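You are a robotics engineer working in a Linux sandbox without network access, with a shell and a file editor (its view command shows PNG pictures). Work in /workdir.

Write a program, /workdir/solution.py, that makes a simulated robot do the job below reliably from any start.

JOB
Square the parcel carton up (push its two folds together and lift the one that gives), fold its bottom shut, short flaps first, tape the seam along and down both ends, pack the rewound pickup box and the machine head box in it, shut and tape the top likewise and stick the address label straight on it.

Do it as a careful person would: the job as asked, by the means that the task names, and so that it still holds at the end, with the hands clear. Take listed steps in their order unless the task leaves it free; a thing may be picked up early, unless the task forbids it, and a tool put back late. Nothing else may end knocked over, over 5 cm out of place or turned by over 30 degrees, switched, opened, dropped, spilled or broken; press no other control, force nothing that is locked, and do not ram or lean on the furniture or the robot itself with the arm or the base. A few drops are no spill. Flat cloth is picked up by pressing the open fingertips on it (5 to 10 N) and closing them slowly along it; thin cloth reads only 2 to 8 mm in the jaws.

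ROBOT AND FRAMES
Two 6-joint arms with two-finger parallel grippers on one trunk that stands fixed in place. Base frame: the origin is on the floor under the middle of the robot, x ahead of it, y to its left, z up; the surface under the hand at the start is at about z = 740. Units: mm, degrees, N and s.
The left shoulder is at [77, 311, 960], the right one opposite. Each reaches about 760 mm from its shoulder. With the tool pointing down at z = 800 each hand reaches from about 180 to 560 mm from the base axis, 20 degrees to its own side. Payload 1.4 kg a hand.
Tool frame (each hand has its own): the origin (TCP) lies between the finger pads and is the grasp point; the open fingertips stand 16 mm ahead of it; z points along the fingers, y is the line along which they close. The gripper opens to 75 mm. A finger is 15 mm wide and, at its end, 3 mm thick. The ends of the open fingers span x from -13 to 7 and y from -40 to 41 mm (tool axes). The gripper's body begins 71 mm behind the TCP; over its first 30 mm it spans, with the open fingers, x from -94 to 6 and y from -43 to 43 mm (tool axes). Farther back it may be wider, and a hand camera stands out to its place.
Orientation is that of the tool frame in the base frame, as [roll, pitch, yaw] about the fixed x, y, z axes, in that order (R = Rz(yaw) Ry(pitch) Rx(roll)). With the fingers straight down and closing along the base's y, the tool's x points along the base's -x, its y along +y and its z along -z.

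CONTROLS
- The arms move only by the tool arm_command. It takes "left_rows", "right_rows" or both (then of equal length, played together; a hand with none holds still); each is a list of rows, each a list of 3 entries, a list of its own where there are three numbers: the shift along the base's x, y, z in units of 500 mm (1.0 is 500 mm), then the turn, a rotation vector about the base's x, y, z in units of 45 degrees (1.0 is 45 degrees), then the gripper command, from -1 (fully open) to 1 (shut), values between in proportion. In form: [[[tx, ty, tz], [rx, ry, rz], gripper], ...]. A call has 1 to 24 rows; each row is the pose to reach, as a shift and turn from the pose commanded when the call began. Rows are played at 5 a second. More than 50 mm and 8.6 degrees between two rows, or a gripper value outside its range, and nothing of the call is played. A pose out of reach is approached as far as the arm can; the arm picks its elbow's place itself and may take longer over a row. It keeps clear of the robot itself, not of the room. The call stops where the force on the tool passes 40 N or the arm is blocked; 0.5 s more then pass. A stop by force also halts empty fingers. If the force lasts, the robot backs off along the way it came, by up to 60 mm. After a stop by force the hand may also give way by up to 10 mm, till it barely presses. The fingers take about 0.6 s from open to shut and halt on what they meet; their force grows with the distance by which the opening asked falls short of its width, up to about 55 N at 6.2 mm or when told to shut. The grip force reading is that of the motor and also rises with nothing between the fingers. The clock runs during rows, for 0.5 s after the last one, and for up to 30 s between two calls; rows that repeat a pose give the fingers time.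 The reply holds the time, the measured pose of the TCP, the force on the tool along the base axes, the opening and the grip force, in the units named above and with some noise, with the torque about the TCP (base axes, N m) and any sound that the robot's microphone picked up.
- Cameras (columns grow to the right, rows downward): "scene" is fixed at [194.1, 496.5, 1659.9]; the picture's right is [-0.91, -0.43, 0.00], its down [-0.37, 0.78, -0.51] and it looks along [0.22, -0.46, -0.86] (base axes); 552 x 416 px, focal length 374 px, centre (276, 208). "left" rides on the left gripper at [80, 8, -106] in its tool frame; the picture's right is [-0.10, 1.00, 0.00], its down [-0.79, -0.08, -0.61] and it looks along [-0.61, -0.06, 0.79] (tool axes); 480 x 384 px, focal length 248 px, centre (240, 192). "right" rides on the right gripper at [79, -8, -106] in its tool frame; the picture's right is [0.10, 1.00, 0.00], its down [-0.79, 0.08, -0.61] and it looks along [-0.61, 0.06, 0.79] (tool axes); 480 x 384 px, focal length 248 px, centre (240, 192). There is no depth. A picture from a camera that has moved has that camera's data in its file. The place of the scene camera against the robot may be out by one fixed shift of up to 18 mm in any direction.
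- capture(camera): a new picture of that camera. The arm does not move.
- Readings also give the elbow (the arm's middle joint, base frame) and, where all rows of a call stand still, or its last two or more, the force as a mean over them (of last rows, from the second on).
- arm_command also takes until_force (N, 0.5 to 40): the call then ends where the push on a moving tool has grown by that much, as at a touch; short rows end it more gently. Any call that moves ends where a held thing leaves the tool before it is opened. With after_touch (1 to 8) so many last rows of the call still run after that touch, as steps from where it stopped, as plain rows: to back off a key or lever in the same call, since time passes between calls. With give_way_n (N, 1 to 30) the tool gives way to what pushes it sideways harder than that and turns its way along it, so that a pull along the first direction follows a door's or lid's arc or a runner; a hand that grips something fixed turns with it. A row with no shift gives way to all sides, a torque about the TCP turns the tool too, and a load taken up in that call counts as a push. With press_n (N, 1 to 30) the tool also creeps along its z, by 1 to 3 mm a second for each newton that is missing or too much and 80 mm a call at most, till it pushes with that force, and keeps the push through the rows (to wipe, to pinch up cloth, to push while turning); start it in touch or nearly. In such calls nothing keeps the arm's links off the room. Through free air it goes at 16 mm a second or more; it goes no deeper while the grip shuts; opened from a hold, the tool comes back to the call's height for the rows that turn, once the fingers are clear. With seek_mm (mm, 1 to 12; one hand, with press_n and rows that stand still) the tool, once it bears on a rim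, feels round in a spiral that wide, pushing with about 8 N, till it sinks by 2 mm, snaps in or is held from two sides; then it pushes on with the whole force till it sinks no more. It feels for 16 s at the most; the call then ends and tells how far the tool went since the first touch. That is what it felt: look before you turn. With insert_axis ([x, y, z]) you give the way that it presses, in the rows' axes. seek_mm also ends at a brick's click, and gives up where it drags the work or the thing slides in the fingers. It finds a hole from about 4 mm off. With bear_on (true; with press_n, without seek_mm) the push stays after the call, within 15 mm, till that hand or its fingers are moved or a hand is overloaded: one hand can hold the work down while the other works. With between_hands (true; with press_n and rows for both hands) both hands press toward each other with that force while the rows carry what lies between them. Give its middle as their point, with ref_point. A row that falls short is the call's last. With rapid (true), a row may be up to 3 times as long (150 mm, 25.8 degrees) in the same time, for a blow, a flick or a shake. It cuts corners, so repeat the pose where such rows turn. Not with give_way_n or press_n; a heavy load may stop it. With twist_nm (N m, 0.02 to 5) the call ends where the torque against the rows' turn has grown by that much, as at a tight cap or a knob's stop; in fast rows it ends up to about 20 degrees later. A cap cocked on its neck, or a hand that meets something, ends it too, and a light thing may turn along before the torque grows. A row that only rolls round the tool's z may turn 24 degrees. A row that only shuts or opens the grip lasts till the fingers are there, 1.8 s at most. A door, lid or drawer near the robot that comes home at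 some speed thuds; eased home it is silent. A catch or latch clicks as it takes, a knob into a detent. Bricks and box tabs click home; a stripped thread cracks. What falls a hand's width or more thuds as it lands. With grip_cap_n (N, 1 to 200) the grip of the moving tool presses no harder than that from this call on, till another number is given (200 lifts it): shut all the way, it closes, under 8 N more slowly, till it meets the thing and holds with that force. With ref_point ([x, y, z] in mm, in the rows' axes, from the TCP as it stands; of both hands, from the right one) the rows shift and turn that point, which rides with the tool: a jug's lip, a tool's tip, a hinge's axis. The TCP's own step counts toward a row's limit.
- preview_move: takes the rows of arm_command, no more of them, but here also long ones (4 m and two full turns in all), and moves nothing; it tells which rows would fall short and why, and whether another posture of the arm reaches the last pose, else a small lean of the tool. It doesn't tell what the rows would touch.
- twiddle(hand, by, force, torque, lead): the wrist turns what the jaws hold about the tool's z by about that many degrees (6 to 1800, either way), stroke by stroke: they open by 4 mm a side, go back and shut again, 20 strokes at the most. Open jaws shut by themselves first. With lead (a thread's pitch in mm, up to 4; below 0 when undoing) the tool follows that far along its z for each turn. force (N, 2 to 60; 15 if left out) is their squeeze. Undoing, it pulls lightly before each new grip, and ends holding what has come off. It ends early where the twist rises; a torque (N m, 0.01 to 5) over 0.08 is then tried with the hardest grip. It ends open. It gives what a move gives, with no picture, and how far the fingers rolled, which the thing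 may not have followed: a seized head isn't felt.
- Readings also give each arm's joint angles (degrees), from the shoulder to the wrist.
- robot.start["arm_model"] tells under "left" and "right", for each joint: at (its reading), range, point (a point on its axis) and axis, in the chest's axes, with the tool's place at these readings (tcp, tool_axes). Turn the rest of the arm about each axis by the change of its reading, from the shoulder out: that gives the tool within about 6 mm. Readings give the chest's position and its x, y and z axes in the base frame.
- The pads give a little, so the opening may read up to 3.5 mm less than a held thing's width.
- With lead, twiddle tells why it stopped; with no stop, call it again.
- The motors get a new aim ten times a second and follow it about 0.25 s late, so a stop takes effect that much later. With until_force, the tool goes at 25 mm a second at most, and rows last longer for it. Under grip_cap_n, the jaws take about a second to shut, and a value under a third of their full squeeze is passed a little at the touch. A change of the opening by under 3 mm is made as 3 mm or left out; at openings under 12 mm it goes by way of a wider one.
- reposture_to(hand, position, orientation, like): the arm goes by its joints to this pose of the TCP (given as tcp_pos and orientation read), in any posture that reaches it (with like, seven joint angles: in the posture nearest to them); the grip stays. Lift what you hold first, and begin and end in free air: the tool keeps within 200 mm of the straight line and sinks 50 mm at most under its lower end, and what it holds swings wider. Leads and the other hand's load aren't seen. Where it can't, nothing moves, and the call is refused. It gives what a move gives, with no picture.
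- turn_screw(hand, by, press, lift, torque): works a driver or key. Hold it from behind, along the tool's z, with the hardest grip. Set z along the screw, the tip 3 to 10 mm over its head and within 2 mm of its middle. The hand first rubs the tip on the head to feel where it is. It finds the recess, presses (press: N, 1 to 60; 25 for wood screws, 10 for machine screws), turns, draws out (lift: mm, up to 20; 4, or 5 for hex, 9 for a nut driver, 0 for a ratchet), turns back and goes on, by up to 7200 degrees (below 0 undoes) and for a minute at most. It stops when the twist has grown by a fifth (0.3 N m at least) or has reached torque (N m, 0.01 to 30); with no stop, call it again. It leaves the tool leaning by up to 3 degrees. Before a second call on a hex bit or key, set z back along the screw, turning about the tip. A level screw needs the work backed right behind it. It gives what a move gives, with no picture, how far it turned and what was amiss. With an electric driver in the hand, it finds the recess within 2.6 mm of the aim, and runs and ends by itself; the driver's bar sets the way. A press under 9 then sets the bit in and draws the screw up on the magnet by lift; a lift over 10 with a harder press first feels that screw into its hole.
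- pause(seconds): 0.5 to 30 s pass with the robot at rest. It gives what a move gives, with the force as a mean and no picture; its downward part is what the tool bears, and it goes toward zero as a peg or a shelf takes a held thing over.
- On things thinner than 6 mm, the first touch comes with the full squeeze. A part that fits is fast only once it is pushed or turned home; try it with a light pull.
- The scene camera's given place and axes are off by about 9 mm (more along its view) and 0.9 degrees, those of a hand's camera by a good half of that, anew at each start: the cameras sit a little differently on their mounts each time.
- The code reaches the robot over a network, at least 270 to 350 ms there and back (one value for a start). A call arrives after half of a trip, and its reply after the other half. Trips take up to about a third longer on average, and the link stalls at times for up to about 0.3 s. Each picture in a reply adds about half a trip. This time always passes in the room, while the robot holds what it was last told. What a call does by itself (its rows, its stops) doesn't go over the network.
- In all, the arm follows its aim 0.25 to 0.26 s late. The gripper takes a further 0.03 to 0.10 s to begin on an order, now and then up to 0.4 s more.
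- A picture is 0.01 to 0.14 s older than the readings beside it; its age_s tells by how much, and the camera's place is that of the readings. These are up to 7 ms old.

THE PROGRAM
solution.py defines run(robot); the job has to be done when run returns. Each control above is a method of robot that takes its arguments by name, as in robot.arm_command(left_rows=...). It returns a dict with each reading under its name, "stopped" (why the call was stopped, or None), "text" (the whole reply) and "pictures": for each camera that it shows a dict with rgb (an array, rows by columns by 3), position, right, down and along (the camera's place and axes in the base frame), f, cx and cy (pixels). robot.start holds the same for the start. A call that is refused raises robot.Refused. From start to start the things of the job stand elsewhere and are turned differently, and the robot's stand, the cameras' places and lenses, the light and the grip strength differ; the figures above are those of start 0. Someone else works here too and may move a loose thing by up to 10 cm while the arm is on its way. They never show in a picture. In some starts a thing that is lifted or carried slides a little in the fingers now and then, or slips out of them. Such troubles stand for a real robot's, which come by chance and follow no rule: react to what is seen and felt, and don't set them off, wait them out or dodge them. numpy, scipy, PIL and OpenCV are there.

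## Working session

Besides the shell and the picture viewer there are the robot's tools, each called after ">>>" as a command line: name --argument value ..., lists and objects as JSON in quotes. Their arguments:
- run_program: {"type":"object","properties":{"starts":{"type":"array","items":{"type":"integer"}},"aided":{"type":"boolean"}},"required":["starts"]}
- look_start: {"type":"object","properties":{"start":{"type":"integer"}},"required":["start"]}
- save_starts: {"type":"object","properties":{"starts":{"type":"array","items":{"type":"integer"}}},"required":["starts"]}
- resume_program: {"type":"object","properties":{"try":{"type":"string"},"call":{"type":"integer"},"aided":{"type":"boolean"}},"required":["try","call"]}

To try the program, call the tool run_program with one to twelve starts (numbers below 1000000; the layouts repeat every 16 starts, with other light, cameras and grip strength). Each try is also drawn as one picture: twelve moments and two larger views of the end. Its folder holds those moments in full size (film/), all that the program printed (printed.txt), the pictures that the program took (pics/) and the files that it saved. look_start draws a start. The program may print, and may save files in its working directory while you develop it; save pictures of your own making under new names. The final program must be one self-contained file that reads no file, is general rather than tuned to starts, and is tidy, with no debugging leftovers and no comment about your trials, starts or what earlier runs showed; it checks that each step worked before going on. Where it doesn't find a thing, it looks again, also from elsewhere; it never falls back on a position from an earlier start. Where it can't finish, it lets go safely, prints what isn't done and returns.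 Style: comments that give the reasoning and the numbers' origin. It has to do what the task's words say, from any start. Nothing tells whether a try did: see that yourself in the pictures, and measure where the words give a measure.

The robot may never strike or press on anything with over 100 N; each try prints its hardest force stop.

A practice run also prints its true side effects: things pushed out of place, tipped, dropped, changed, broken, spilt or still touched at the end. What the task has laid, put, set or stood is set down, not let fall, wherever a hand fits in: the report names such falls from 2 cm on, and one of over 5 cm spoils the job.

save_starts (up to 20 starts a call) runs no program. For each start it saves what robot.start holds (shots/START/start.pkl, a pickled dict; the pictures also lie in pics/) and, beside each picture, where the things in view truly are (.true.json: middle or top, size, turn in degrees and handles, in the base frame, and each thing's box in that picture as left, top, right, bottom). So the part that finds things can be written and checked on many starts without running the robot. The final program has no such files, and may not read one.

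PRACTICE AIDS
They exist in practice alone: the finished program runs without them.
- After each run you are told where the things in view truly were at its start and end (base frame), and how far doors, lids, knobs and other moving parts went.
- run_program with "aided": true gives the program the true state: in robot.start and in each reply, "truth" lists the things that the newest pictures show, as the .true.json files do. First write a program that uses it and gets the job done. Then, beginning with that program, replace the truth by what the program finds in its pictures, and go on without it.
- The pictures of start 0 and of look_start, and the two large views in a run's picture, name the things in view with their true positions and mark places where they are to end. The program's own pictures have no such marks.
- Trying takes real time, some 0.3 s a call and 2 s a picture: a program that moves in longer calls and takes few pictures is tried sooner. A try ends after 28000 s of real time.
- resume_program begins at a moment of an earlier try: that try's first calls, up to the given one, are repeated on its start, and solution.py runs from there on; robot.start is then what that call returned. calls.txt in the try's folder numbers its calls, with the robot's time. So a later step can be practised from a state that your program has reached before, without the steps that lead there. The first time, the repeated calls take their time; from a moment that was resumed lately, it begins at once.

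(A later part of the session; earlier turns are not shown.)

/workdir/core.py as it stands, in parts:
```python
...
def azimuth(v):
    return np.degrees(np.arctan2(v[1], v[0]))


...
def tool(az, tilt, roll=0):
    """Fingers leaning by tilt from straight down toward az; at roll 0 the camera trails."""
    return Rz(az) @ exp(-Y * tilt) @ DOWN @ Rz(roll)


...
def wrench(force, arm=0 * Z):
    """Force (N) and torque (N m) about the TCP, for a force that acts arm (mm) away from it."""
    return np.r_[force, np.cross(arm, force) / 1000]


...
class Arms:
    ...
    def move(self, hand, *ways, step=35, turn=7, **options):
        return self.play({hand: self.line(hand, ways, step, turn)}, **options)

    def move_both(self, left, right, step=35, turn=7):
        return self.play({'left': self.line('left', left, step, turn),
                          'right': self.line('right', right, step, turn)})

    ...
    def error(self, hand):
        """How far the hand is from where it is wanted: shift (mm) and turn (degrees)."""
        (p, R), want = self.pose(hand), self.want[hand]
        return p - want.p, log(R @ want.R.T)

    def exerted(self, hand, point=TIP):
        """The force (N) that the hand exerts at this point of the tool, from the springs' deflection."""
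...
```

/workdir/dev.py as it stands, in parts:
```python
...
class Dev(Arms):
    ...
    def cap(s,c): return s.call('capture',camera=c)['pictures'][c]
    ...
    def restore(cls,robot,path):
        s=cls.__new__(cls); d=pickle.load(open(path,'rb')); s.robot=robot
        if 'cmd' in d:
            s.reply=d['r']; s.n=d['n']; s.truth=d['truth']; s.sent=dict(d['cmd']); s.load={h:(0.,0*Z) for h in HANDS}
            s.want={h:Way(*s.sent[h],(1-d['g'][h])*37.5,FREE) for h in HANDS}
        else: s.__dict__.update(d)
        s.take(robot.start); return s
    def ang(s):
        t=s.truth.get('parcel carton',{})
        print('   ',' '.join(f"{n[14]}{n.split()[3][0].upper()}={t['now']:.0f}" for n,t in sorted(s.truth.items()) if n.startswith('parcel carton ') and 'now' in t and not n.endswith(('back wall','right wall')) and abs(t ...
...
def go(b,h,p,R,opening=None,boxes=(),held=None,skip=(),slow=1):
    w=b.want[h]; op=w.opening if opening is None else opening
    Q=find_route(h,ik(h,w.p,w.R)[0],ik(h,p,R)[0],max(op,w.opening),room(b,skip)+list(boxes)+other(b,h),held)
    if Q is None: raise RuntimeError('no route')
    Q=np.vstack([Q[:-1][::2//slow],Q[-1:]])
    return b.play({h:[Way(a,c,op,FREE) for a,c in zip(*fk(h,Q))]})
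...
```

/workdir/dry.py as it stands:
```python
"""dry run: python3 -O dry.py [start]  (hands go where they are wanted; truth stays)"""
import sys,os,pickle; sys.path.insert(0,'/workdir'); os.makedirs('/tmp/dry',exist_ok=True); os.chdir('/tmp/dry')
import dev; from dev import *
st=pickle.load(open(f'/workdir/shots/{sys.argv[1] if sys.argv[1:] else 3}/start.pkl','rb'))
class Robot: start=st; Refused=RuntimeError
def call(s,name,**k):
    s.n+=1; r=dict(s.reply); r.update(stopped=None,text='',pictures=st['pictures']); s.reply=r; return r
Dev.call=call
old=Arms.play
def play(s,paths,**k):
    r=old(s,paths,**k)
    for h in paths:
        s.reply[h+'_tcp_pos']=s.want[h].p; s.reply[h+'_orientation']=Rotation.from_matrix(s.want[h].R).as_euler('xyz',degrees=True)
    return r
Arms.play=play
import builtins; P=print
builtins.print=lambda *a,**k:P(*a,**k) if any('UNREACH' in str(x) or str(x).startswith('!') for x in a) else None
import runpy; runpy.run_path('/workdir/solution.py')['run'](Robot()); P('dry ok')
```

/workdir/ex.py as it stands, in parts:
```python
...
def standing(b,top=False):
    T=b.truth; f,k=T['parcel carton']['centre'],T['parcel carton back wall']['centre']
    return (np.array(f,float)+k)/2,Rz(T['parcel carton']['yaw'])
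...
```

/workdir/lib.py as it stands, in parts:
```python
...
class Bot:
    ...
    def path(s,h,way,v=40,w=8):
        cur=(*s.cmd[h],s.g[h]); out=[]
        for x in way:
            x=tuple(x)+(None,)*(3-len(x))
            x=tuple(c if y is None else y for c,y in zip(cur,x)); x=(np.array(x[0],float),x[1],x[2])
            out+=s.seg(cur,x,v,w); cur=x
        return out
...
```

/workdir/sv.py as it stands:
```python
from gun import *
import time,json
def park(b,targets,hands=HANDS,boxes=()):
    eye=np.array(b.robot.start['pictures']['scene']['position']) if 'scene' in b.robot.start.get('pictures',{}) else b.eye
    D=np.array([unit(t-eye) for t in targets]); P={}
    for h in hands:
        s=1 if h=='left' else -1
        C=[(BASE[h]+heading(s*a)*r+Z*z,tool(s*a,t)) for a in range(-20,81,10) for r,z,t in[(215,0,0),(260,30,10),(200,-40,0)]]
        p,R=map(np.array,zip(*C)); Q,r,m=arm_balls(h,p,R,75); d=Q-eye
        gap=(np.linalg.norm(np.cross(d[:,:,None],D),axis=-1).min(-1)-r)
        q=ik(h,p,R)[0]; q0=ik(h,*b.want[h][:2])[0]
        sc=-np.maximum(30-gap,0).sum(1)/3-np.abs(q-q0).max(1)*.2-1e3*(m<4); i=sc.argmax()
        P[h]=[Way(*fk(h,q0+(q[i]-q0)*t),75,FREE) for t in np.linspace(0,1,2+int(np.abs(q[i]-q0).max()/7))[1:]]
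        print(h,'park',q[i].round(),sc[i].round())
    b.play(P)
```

View /workdir/v/a.png

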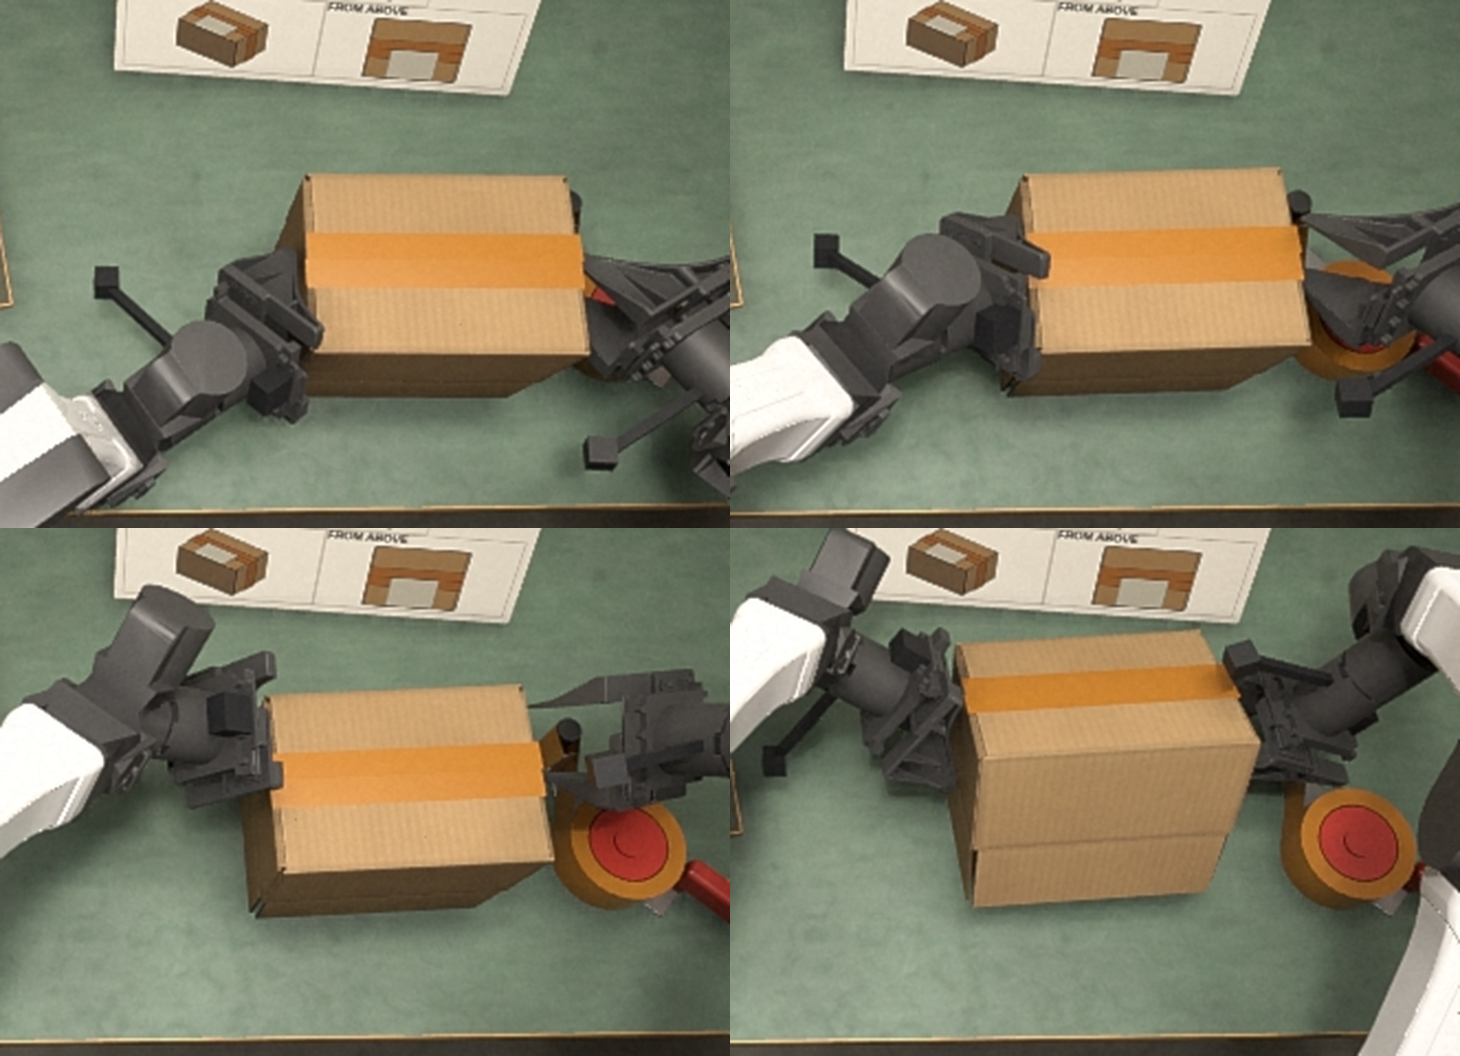

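```bash
cd /workdir; cat > solution.py <<'E'
import sys; sys.path.insert(0,'/workdir')
from sq import *
def run(robot):
    b=Dev.restore(robot,'/workdir/runs/055_start3/state_gundown.pkl'); b.verbose=False
    b.move('left',Way(V(330,120,1000),tool(-40,20)),turn=7)
    for al,N in (35,8),(50,8),(35,14):
        b.cap('scene'); c,C=standing(b); a=C[:,0]; U={'left':-a,'right':a}; CB=[Box(c-Z*37,C,(230,160,180))]
        R={h:tool(azimuth(-U[h]),90-al) for h in U}
        def W(h,d,N,dz,up=0): return Way(c+U[h]*(113.5+d)+Z*dz-R[h]@V(6,0,16),R[h],56,wrench(-N*U[h]+Z*up,R[h]@V(6,0,16)))
        R={h:max([R[h],R[h]@Rz(180)],key=lambda r:ik(h,c+U[h]*130,r)[1]) for h in U}; print({h:ik(h,c+U[h]*130,R[h])[0].round() for h in U})
        def both(f,tag,**k):
            b.move_both(f('left'),f('right'),**k); b.cap('scene'); print(tag,*[f'{h[0]} e{b.error(h)[0]} F{b.exerted(h)} R{np.array(b.reply[h+"_contact_force"])}' for h in U],end=''); b.ang()
        for h in U: w=W(h,25,0,0); go(b,h,w.p,w.R,56,CB)
        both(lambda h:[W(h,0,0,0),W(h,0,N,0)],f'bite {al} {N}',step=8)
        both(lambda h:[W(h,0,N,25,1)],'lift',step=8)
        b.call('pause',seconds=2); b.cap('scene'); b.ang()
        both(lambda h:[W(h,0,N,0),W(h,0,0,0),W(h,25,0,0)],'off',step=8)
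E
python3 -O dry.py
```

```text
  UNREACHABLE right 21 22 [-35.  58.  73.  91.  40.  36.] -3.0
  UNREACHABLE right 0 8 [-35.  57.  75.  89.  40.  37.] -1.0
  UNREACHABLE right 3 4 [-33.  51.  79.  89.  42.  39.] -1.0
  UNREACHABLE right 11 12 [-35.  58.  73.  91.  40.  36.] -3.0
  UNREACHABLE right 0 7 [-35.  57.  73.  90.  39.  37.] -2.0
  UNREACHABLE right 6 7 [-35.  58.  73.  91.  40.  36.] -3.0
  UNREACHABLE right 0 10 [-35.  57.  75.  89.  40.  37.] -1.0
  UNREACHABLE right 3 4 [-33.  51.  79.  89.  42.  39.] -1.0
  UNREACHABLE right 13 14 [-35.  58.  73.  91.  40.  36.] -3.0
dry ok
```

```bash
cd /workdir; sed -i 's/for al,N in (35,8),(50,8),(35,14):/for al,N in (42,8),(42,14):/; s/R={h:tool(azimuth(-U\[h\]),90-al) for h in U}/R={h:exp(a*20)@tool(azimuth(-U[h]),90-al) for h in U}/' solution.py; sed -i 's/^import builtins.*/import builtins; P=print/' dry.py; python3 -O dry.py
```

```text
dry ok
```

>>> resume_program --try "055_start3" --call 242 --aided true

```text
start 3: the program ran to its end; ended at 497 s after 23 calls; force stops 0; side effects: none; picture: runs/056_start3/film.png
truly, at the start (base frame, mm): parcel carton middle [375.0, -42.0, 742.0], turned -99.0 degrees; rewound pickup box middle [441.0, 300.0, 772.0], turned 10.0 degrees; parcel carton inside top [331.0, -35.0, 818.0], turned -99.0 degrees; machine head box middle [458.0, 211.0, 769.0], turned 10.0 degrees; address label middle [602.0, 283.0, 827.0], turned -80.0 degrees; parcel carton front bottom flap middle [288.0, -28.0, 742.0], turned to 0.0 degrees (shut 90.0, open 0.0); parcel carton left bottom flap middle [297.0, 6.0, 748.0], turned to 0.0 degrees (shut 90.0, open 0.0); parcel carton left wall middle [381.0, -7.0, 748.0], turned to 2.0 degrees (shut 90.0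, open 0.0); parcel carton back bottom flap middle [264.0, -176.0, 751.0], turned to 0.0 degrees (shut 90.0, open 0.0); parcel carton back wall middle [352.0, -190.0, 751.0], turned to 178.0 degrees (shut 90.0, open 0.0); parcel carton front top flap middle [463.0, -56.0, 742.0], turned to 0.0 degrees (shut 90.0, open 0.0); parcel carton left top flap middle [465.0, -20.0, 748.0], turned to 0.0 degrees (shut 90.0, open 0.0); parcel carton back top flap middle [439.0, -204.0, 751.0], turned to 0.0 degrees (shut 90.0, open 0.0); olive work board middle [536.0, 271.0, 746.0], turned -80.0 degrees; label feeder middle [628.0, 288.0, 789.0], turned -80.0 degrees; red tape gun middle [434.0, -450.0, 769.0], turned -22.0 degrees
truly, at the end (base frame, mm): parcel carton middle [311.0, -233.0, 866.0], turned -87.0 degrees; rewound pickup box middle [441.0, 300.0, 772.0], turned 10.0 degrees; parcel carton inside top [387.0, -229.0, 911.0], turned -87.0 degrees; machine head box middle [458.0, 211.0, 769.0], turned 10.0 degrees; address label middle [602.0, 283.0, 827.0], turned -80.0 degrees; parcel carton left wall middle [381.0, -118.0, 866.0], turned to 89.1 degrees (shut 90.0, open 0.0); parcel carton right wall middle [394.0, -341.0, 866.0], turned to 89.1 degrees (shut 90.0, open 0.0); parcel carton left bottom flap middle [383.0, -156.0, 913.0], turned to 89.6 degrees (shut 90.0, open 0.0); parcel carton left top flap middle [381.0, -118.0, 782.0], turned to 0.5 degrees (shut 90.0, open 0.0); parcel carton right bottom flap middle [392.0, -303.0, 913.0], turned to 89.7 degrees (shut 90.0, open 0.0); parcel carton right top flap middle [394.0, -342.0, 782.0], turned to -0.2 degrees (shut 90.0, open 0.0); red tape gun middle [352.0, -470.0, 769.0], turned 48.0 degrees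; parcel carton front bottom flap middle [349.0, -231.0, 918.0], turned to 89.1 degrees (shut 90.0, open 0.0); parcel carton back bottom flap middle [426.0, -229.0, 917.0], turned to 89.5 degrees (shut 90.0, open 0.0); parcel carton back wall middle [464.0, -226.0, 866.0], turned to 90.9 degrees (shut 90.0, open 0.0); parcel carton front top flap middle [311.0, -233.0, 778.0], turned to 0.9 degrees (shut 90.0, open 0.0)
truly, parts that move: parcel carton front bottom flap turns from 90 (shut) to 0 (open) degrees: 0 at the start, 0 to 89.3 on the way, 89.1 at the end; parcel carton left bottom flap turns from 90 (shut) to 0 (open) degrees: 0 at the start, 0 to 89.7 on the way, 89.6 at the end; parcel carton left wall turns from 90 (shut) to 0 (open) degrees: 2 at the start, 2 to 89.1 on the way, 89.1 at the end; parcel carton back bottom flap turns from 90 (shut) to 0 (open) degrees: 0 at the start, 0 to 89.6 on the way, 89.5 at the end; parcel carton back wall turns from 90 (shut) to 0 (open) degrees: 178 at the start, 90.9 to 178 on the way, 90.9 at the end; parcel carton front top flap turns from 90 (shut) to 0 (open) degrees: 0 at the start, 0 to 1.3 on the way, 0.9 at the end; parcel carton left top flap turns from 90 (shut) to 0 (open) degrees: 0 at the start, 0 to 0.5 on the way, 0.5 at the end; parcel carton back top flap turns from 90 (shut) to 0 (open) degrees: 0 at the start, -0.3 to 0 on the way, -0.1 at the end
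{'left': array([-49.,  27., 111.,  -8., -16.,  40.]), 'right': array([-34.,  43.,  96.,  64.,  47.,  34.])}
bite 42 8 l e[ 1.2 -3.4  5.3] F[ 0.3 -8.  -0.5] R[2.9 4.9 0.8] r e[-1.   3.1 -0.1] F[-0.6  6.5  0.4] R[ 0.  -7.4  0. ]    bB=90 fB=89 lB=90 lW=89 rB=90 [310, -233, 866] -87.0 90
lift l e[ 1.8 -3.4  2.3] F[-0.3 -6.7  1.7] R[ 0.3  7.6 -3.1] r e[ 0.4  3.  -0.2] F[-1.4  6.2  1.6] R[ 0.1 -6.8 -0.7]    bB=90 fB=89 lB=90 lW=89 rB=90 [310, -233, 866] -87.0 90
    bB=90 fB=89 lB=90 lW=89 rB=90 [310, -233, 866] -87.0 90
off l e[-2.1  0.2 -3.1] F[-0.4  0.5  0.9] R[ 3.4 -5.5 -0.4] r e[0.9 2.9 1.3] F[-1.2 -1.1  0.8] R[-1.2  2.   0.7]    bB=90 fB=89 lB=90 lW=89 rB=90 [310, -234, 866] -87.0 90
{'left': array([-49.,  28., 110.,  -8., -16.,  39.]), 'right': array([-34.,  44.,  94.,  65.,  47.,  34.])}
bite 42 14 l e[-2.  -0.1  2.6] F[  1.3 -10.1  -1.4] R[-0.4  9.6  0.7] r e[-1.7  7.5  2.8] F[-0.9 11.   0.2] R[  1.  -12.2  -0.8]    bB=90 fB=89 lB=90 lW=89 rB=90 [311, -233, 866] -87.0 90
lift l e[ -1.7   6.8 -10.7] F[-0.1 -8.3  2.1] R[-1.8  9.8 -1.7] r e[-3.6 14.8  7.1] F[-1.2  8.4  1.3] R[  2.3 -13.2  -0.2]    bB=90 fB=89 lB=90 lW=89 rB=90 [308, -225, 869] -88.0 90
    bB=90 fB=89 lB=90 lW=89 rB=90 [308, -225, 869] -88.0 90
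off l e[-1.9  1.  -2.3] F[ 0.  -0.2  0.2] R[ 2.2 -2.  -0.7] r e[1.4 1.3 1.2] F[-0.6 -0.4  0.3] R[-1.2  2.3  0.4]    bB=90 fB=89 lB=90 lW=89 rB=90 [311, -233, 866] -87.0 90
```

```bash
cd /workdir
cat > solution.py <<'E'
import sys; sys.path.insert(0,'/workdir')
from sq import *
def run(robot):
    b=Dev.restore(robot,'/workdir/runs/055_start3/state_gundown.pkl'); b.verbose=False
    b.move('left',Way(V(330,120,1000),tool(-40,20)),turn=7)
    for N in 4,7:
        b.cap('scene'); c,C=standing(b); a=C[:,0]; U={'left':-a,'right':a}; CB=[Box(c-Z*37,C,(230,160,180))]
        R={h:max([exp(a*10)@tool(azimuth(-U[h]),42,r) for r in(90,-90)],key=lambda r:ik(h,c+U[h]*100+Z*50,r)[1]) for h in U}
        pt={h:V(0,37.5*np.sign(R[h][:,1]@U[h]),16) for h in U}
        def W(h,d,N,dz,up=0): return Way(c+U[h]*(113.5+d)+Z*(dz+28)-R[h]@pt[h],R[h],75,wrench(-N*U[h]+Z*up,R[h]@pt[h]))
        print({h:ik(h,*W(h,0,0,0)[:2])[0].round() for h in U})
        def both(f,tag,**k):
            b.move_both(f('left'),f('right'),**k); b.cap('scene'); print(tag,*[f'{h[0]} e{b.error(h)[0]} F{b.exerted(h,pt[h])}' for h in U],end=''); b.ang()
        for h in U: w=W(h,20,0,0); go(b,h,w.p,w.R,75,CB)
        both(lambda h:[W(h,0,0,0),W(h,0,N,0)],f'bite {N}',step=8)
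        both(lambda h:[W(h,0,N,25,1)],'lift',step=8)
        both(lambda h:[W(h,0,N,0),W(h,0,0,0),W(h,25,0,10)],'off',step=8)
E
python3 -O dry.py
```

```text
dry ok
```

>>> resume_program --try "055_start3" --call 242 --aided true

```text
start 3: the program ran to its end; ended at 489 s after 19 calls; force stops 0; side effects: none; picture: runs/057_start3/film.png
truly, at the start (base frame, mm): parcel carton middle [375.0, -42.0, 742.0], turned -99.0 degrees; rewound pickup box middle [441.0, 300.0, 772.0], turned 10.0 degrees; parcel carton inside top [331.0, -35.0, 818.0], turned -99.0 degrees; machine head box middle [458.0, 211.0, 769.0], turned 10.0 degrees; address label middle [602.0, 283.0, 827.0], turned -80.0 degrees; parcel carton front bottom flap middle [288.0, -28.0, 742.0], turned to 0.0 degrees (shut 90.0, open 0.0); parcel carton left bottom flap middle [297.0, 6.0, 748.0], turned to 0.0 degrees (shut 90.0, open 0.0); parcel carton left wall middle [381.0, -7.0, 748.0], turned to 2.0 degrees (shut 90.0, open 0.0); parcel carton back bottom flap middle [264.0, -176.0, 751.0], turned to 0.0 degrees (shut 90.0, open 0.0); parcel carton back wall middle [352.0, -190.0, 751.0], turned to 178.0 degrees (shut 90.0, open 0.0); parcel carton front top flap middle [463.0, -56.0, 742.0], turned to 0.0 degrees (shut 90.0, open 0.0); parcel carton left top flap middle [465.0, -20.0, 748.0], turned to 0.0 degrees (shut 90.0, open 0.0); parcel carton back top flap middle [439.0, -204.0, 751.0], turned to 0.0 degrees (shut 90.0, open 0.0); olive work board middle [536.0, 271.0, 746.0], turned -80.0 degrees; label feeder middle [628.0, 288.0, 789.0], turned -80.0 degrees; red tape gun middle [434.0, -450.0, 769.0], turned -22.0 degrees
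truly, at the end (base frame, mm): parcel carton middle [310.0, -226.0, 866.0], turned -87.0 degrees; rewound pickup box middle [441.0, 300.0, 772.0], turned 10.0 degrees; parcel carton inside top [387.0, -222.0, 911.0], turned -87.0 degrees; machine head box middle [458.0, 211.0, 769.0], turned 10.0 degrees; address label middle [602.0, 283.0, 827.0], turned -80.0 degrees; parcel carton left bottom flap middle [382.0, -149.0, 913.0], turned to 89.7 degrees (shut 90.0, open 0.0); parcel carton right bottom flap middle [391.0, -296.0, 913.0], turned to 89.7 degrees (shut 90.0, open 0.0); parcel carton left wall middle [381.0, -111.0, 866.0], turned to 89.1 degrees (shut 90.0, open 0.0); parcel carton right wall middle [393.0, -334.0, 866.0], turned to 89.1 degrees (shut 90.0, open 0.0); parcel carton front bottom flap middle [348.0, -224.0, 918.0], turned to 89.2 degrees (shut 90.0, open 0.0); parcel carton back bottom flap middle [425.0, -222.0, 917.0], turned to 89.5 degrees (shut 90.0, open 0.0); parcel carton left top flap middle [381.0, -111.0, 782.0], turned to 0.5 degrees (shut 90.0, open 0.0); parcel carton right top flap middle [393.0, -335.0, 782.0], turned to -0.2 degrees (shut 90.0, open 0.0); parcel carton back wall middle [464.0, -220.0, 866.0], turned to 90.9 degrees (shut 90.0, open 0.0); red tape gun middle [352.0, -470.0, 769.0], turned 48.0 degrees; parcel carton front top flap middle [311.0, -226.0, 778.0], turned to 1.2 degrees (shut 90.0, open 0.0)
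truly, parts that move: parcel carton front bottom flap turns from 90 (shut) to 0 (open) degrees: 0 at the start, 0 to 89.3 on the way, 89.2 at the end; parcel carton left bottom flap turns from 90 (shut) to 0 (open) degrees: 0 at the start, 0 to 89.7 on the way, 89.7 at the end; parcel carton left wall turns from 90 (shut) to 0 (open) degrees: 2 at the start, 2 to 89.1 on the way, 89.1 at the end; parcel carton back bottom flap turns from 90 (shut) to 0 (open) degrees: 0 at the start, 0 to 89.6 on the way, 89.5 at the end; parcel carton back wall turns from 90 (shut) to 0 (open) degrees: 178 at the start, 90.9 to 178 on the way, 90.9 at the end; parcel carton front top flap turns from 90 (shut) to 0 (open) degrees: 0 at the start, 0 to 1.3 on the way, 1.2 at the end; parcel carton left top flap turns from 90 (shut) to 0 (open) degrees: 0 at the start, 0 to 0.5 on the way, 0.5 at the end; parcel carton back top flap turns from 90 (shut) to 0 (open) degrees: 0 at the start, -0.3 to 0 on the way, 0 at the end
{'left': array([-44.,  34.,  83.,  24., -21., -51.]), 'right': array([-21.,  29.,  89.,  74.,  42., -32.])}
bite 4 l e[-0.6 -6.   5.2] F[ 0.3 -2.6 -0. ] r e[-1.8  5.6  0.9] F[-0.3  2.4  0.9]    bB=90 fB=89 lB=90 lW=89 rB=90 [309, -229, 867] -87.0 90
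lift l e[-0.5 -5.4  0.1] F[-0.1 -1.6  2.1] r e[-2.   6.6 -0.2] F[-0.4  1.8  2.7]    bB=90 fB=89 lB=90 lW=89 rB=90 [309, -229, 887] -87.0 90
off l e[-0.2 -0.4 -3. ] F[-0.1  0.6  0.9] r e[1.3 1.7 0.1] F[-0.5 -0.5  0.3]    bB=90 fB=89 lB=90 lW=89 rB=90 [309, -228, 866] -87.0 90
{'left': array([-44.,  34.,  84.,  24., -21., -50.]), 'right': array([-20.,  28.,  89.,  74.,  42., -32.])}
bite 7 l e[-1.7 -6.   7.7] F[ 0.3 -5.9 -0.5] r e[-1.5  7.   0.9] F[-0.5  5.   1.2]    bB=90 fB=89 lB=90 lW=89 rB=90 [309, -226, 867] -87.0 90
lift l e[-0.5 -5.4 -1.1] F[ 0.  -4.5  2.4] r e[-2.1  8.5  2.1] F[-0.5  4.7  2. ]    bB=90 fB=89 lB=90 lW=89 rB=90 [309, -226, 888] -87.0 91
off l e[-0.8 -1.2 -2.6] F[-0.2  0.6  1. ] r e[0.8 2.2 0.4] F[-0.4 -0.5  0.3]    bB=90 fB=89 lB=90 lW=89 rB=90 [310, -226, 866] -87.0 90
```

```bash
cd /workdir; ls; wc -l *.py
```

```text
__pycache__
core.py
dev.py
dry.py
ex.py
gun.py
kin.py
lib.py
pics
runs
shots
solution.py
sq.py
start0
sv.py
t.py
t2.py
t3.py
t4.py
tab.py
tools.py
v
  389 core.py
   81 dev.py
   18 dry.py
  163 ex.py
   52 gun.py
   61 kin.py
  153 lib.py
   17 solution.py
   45 sq.py
   15 sv.py
   24 t.py
   18 t2.py
   30 t3.py
   20 t4.py
   16 tab.py
   48 tools.py
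 1150 total
```

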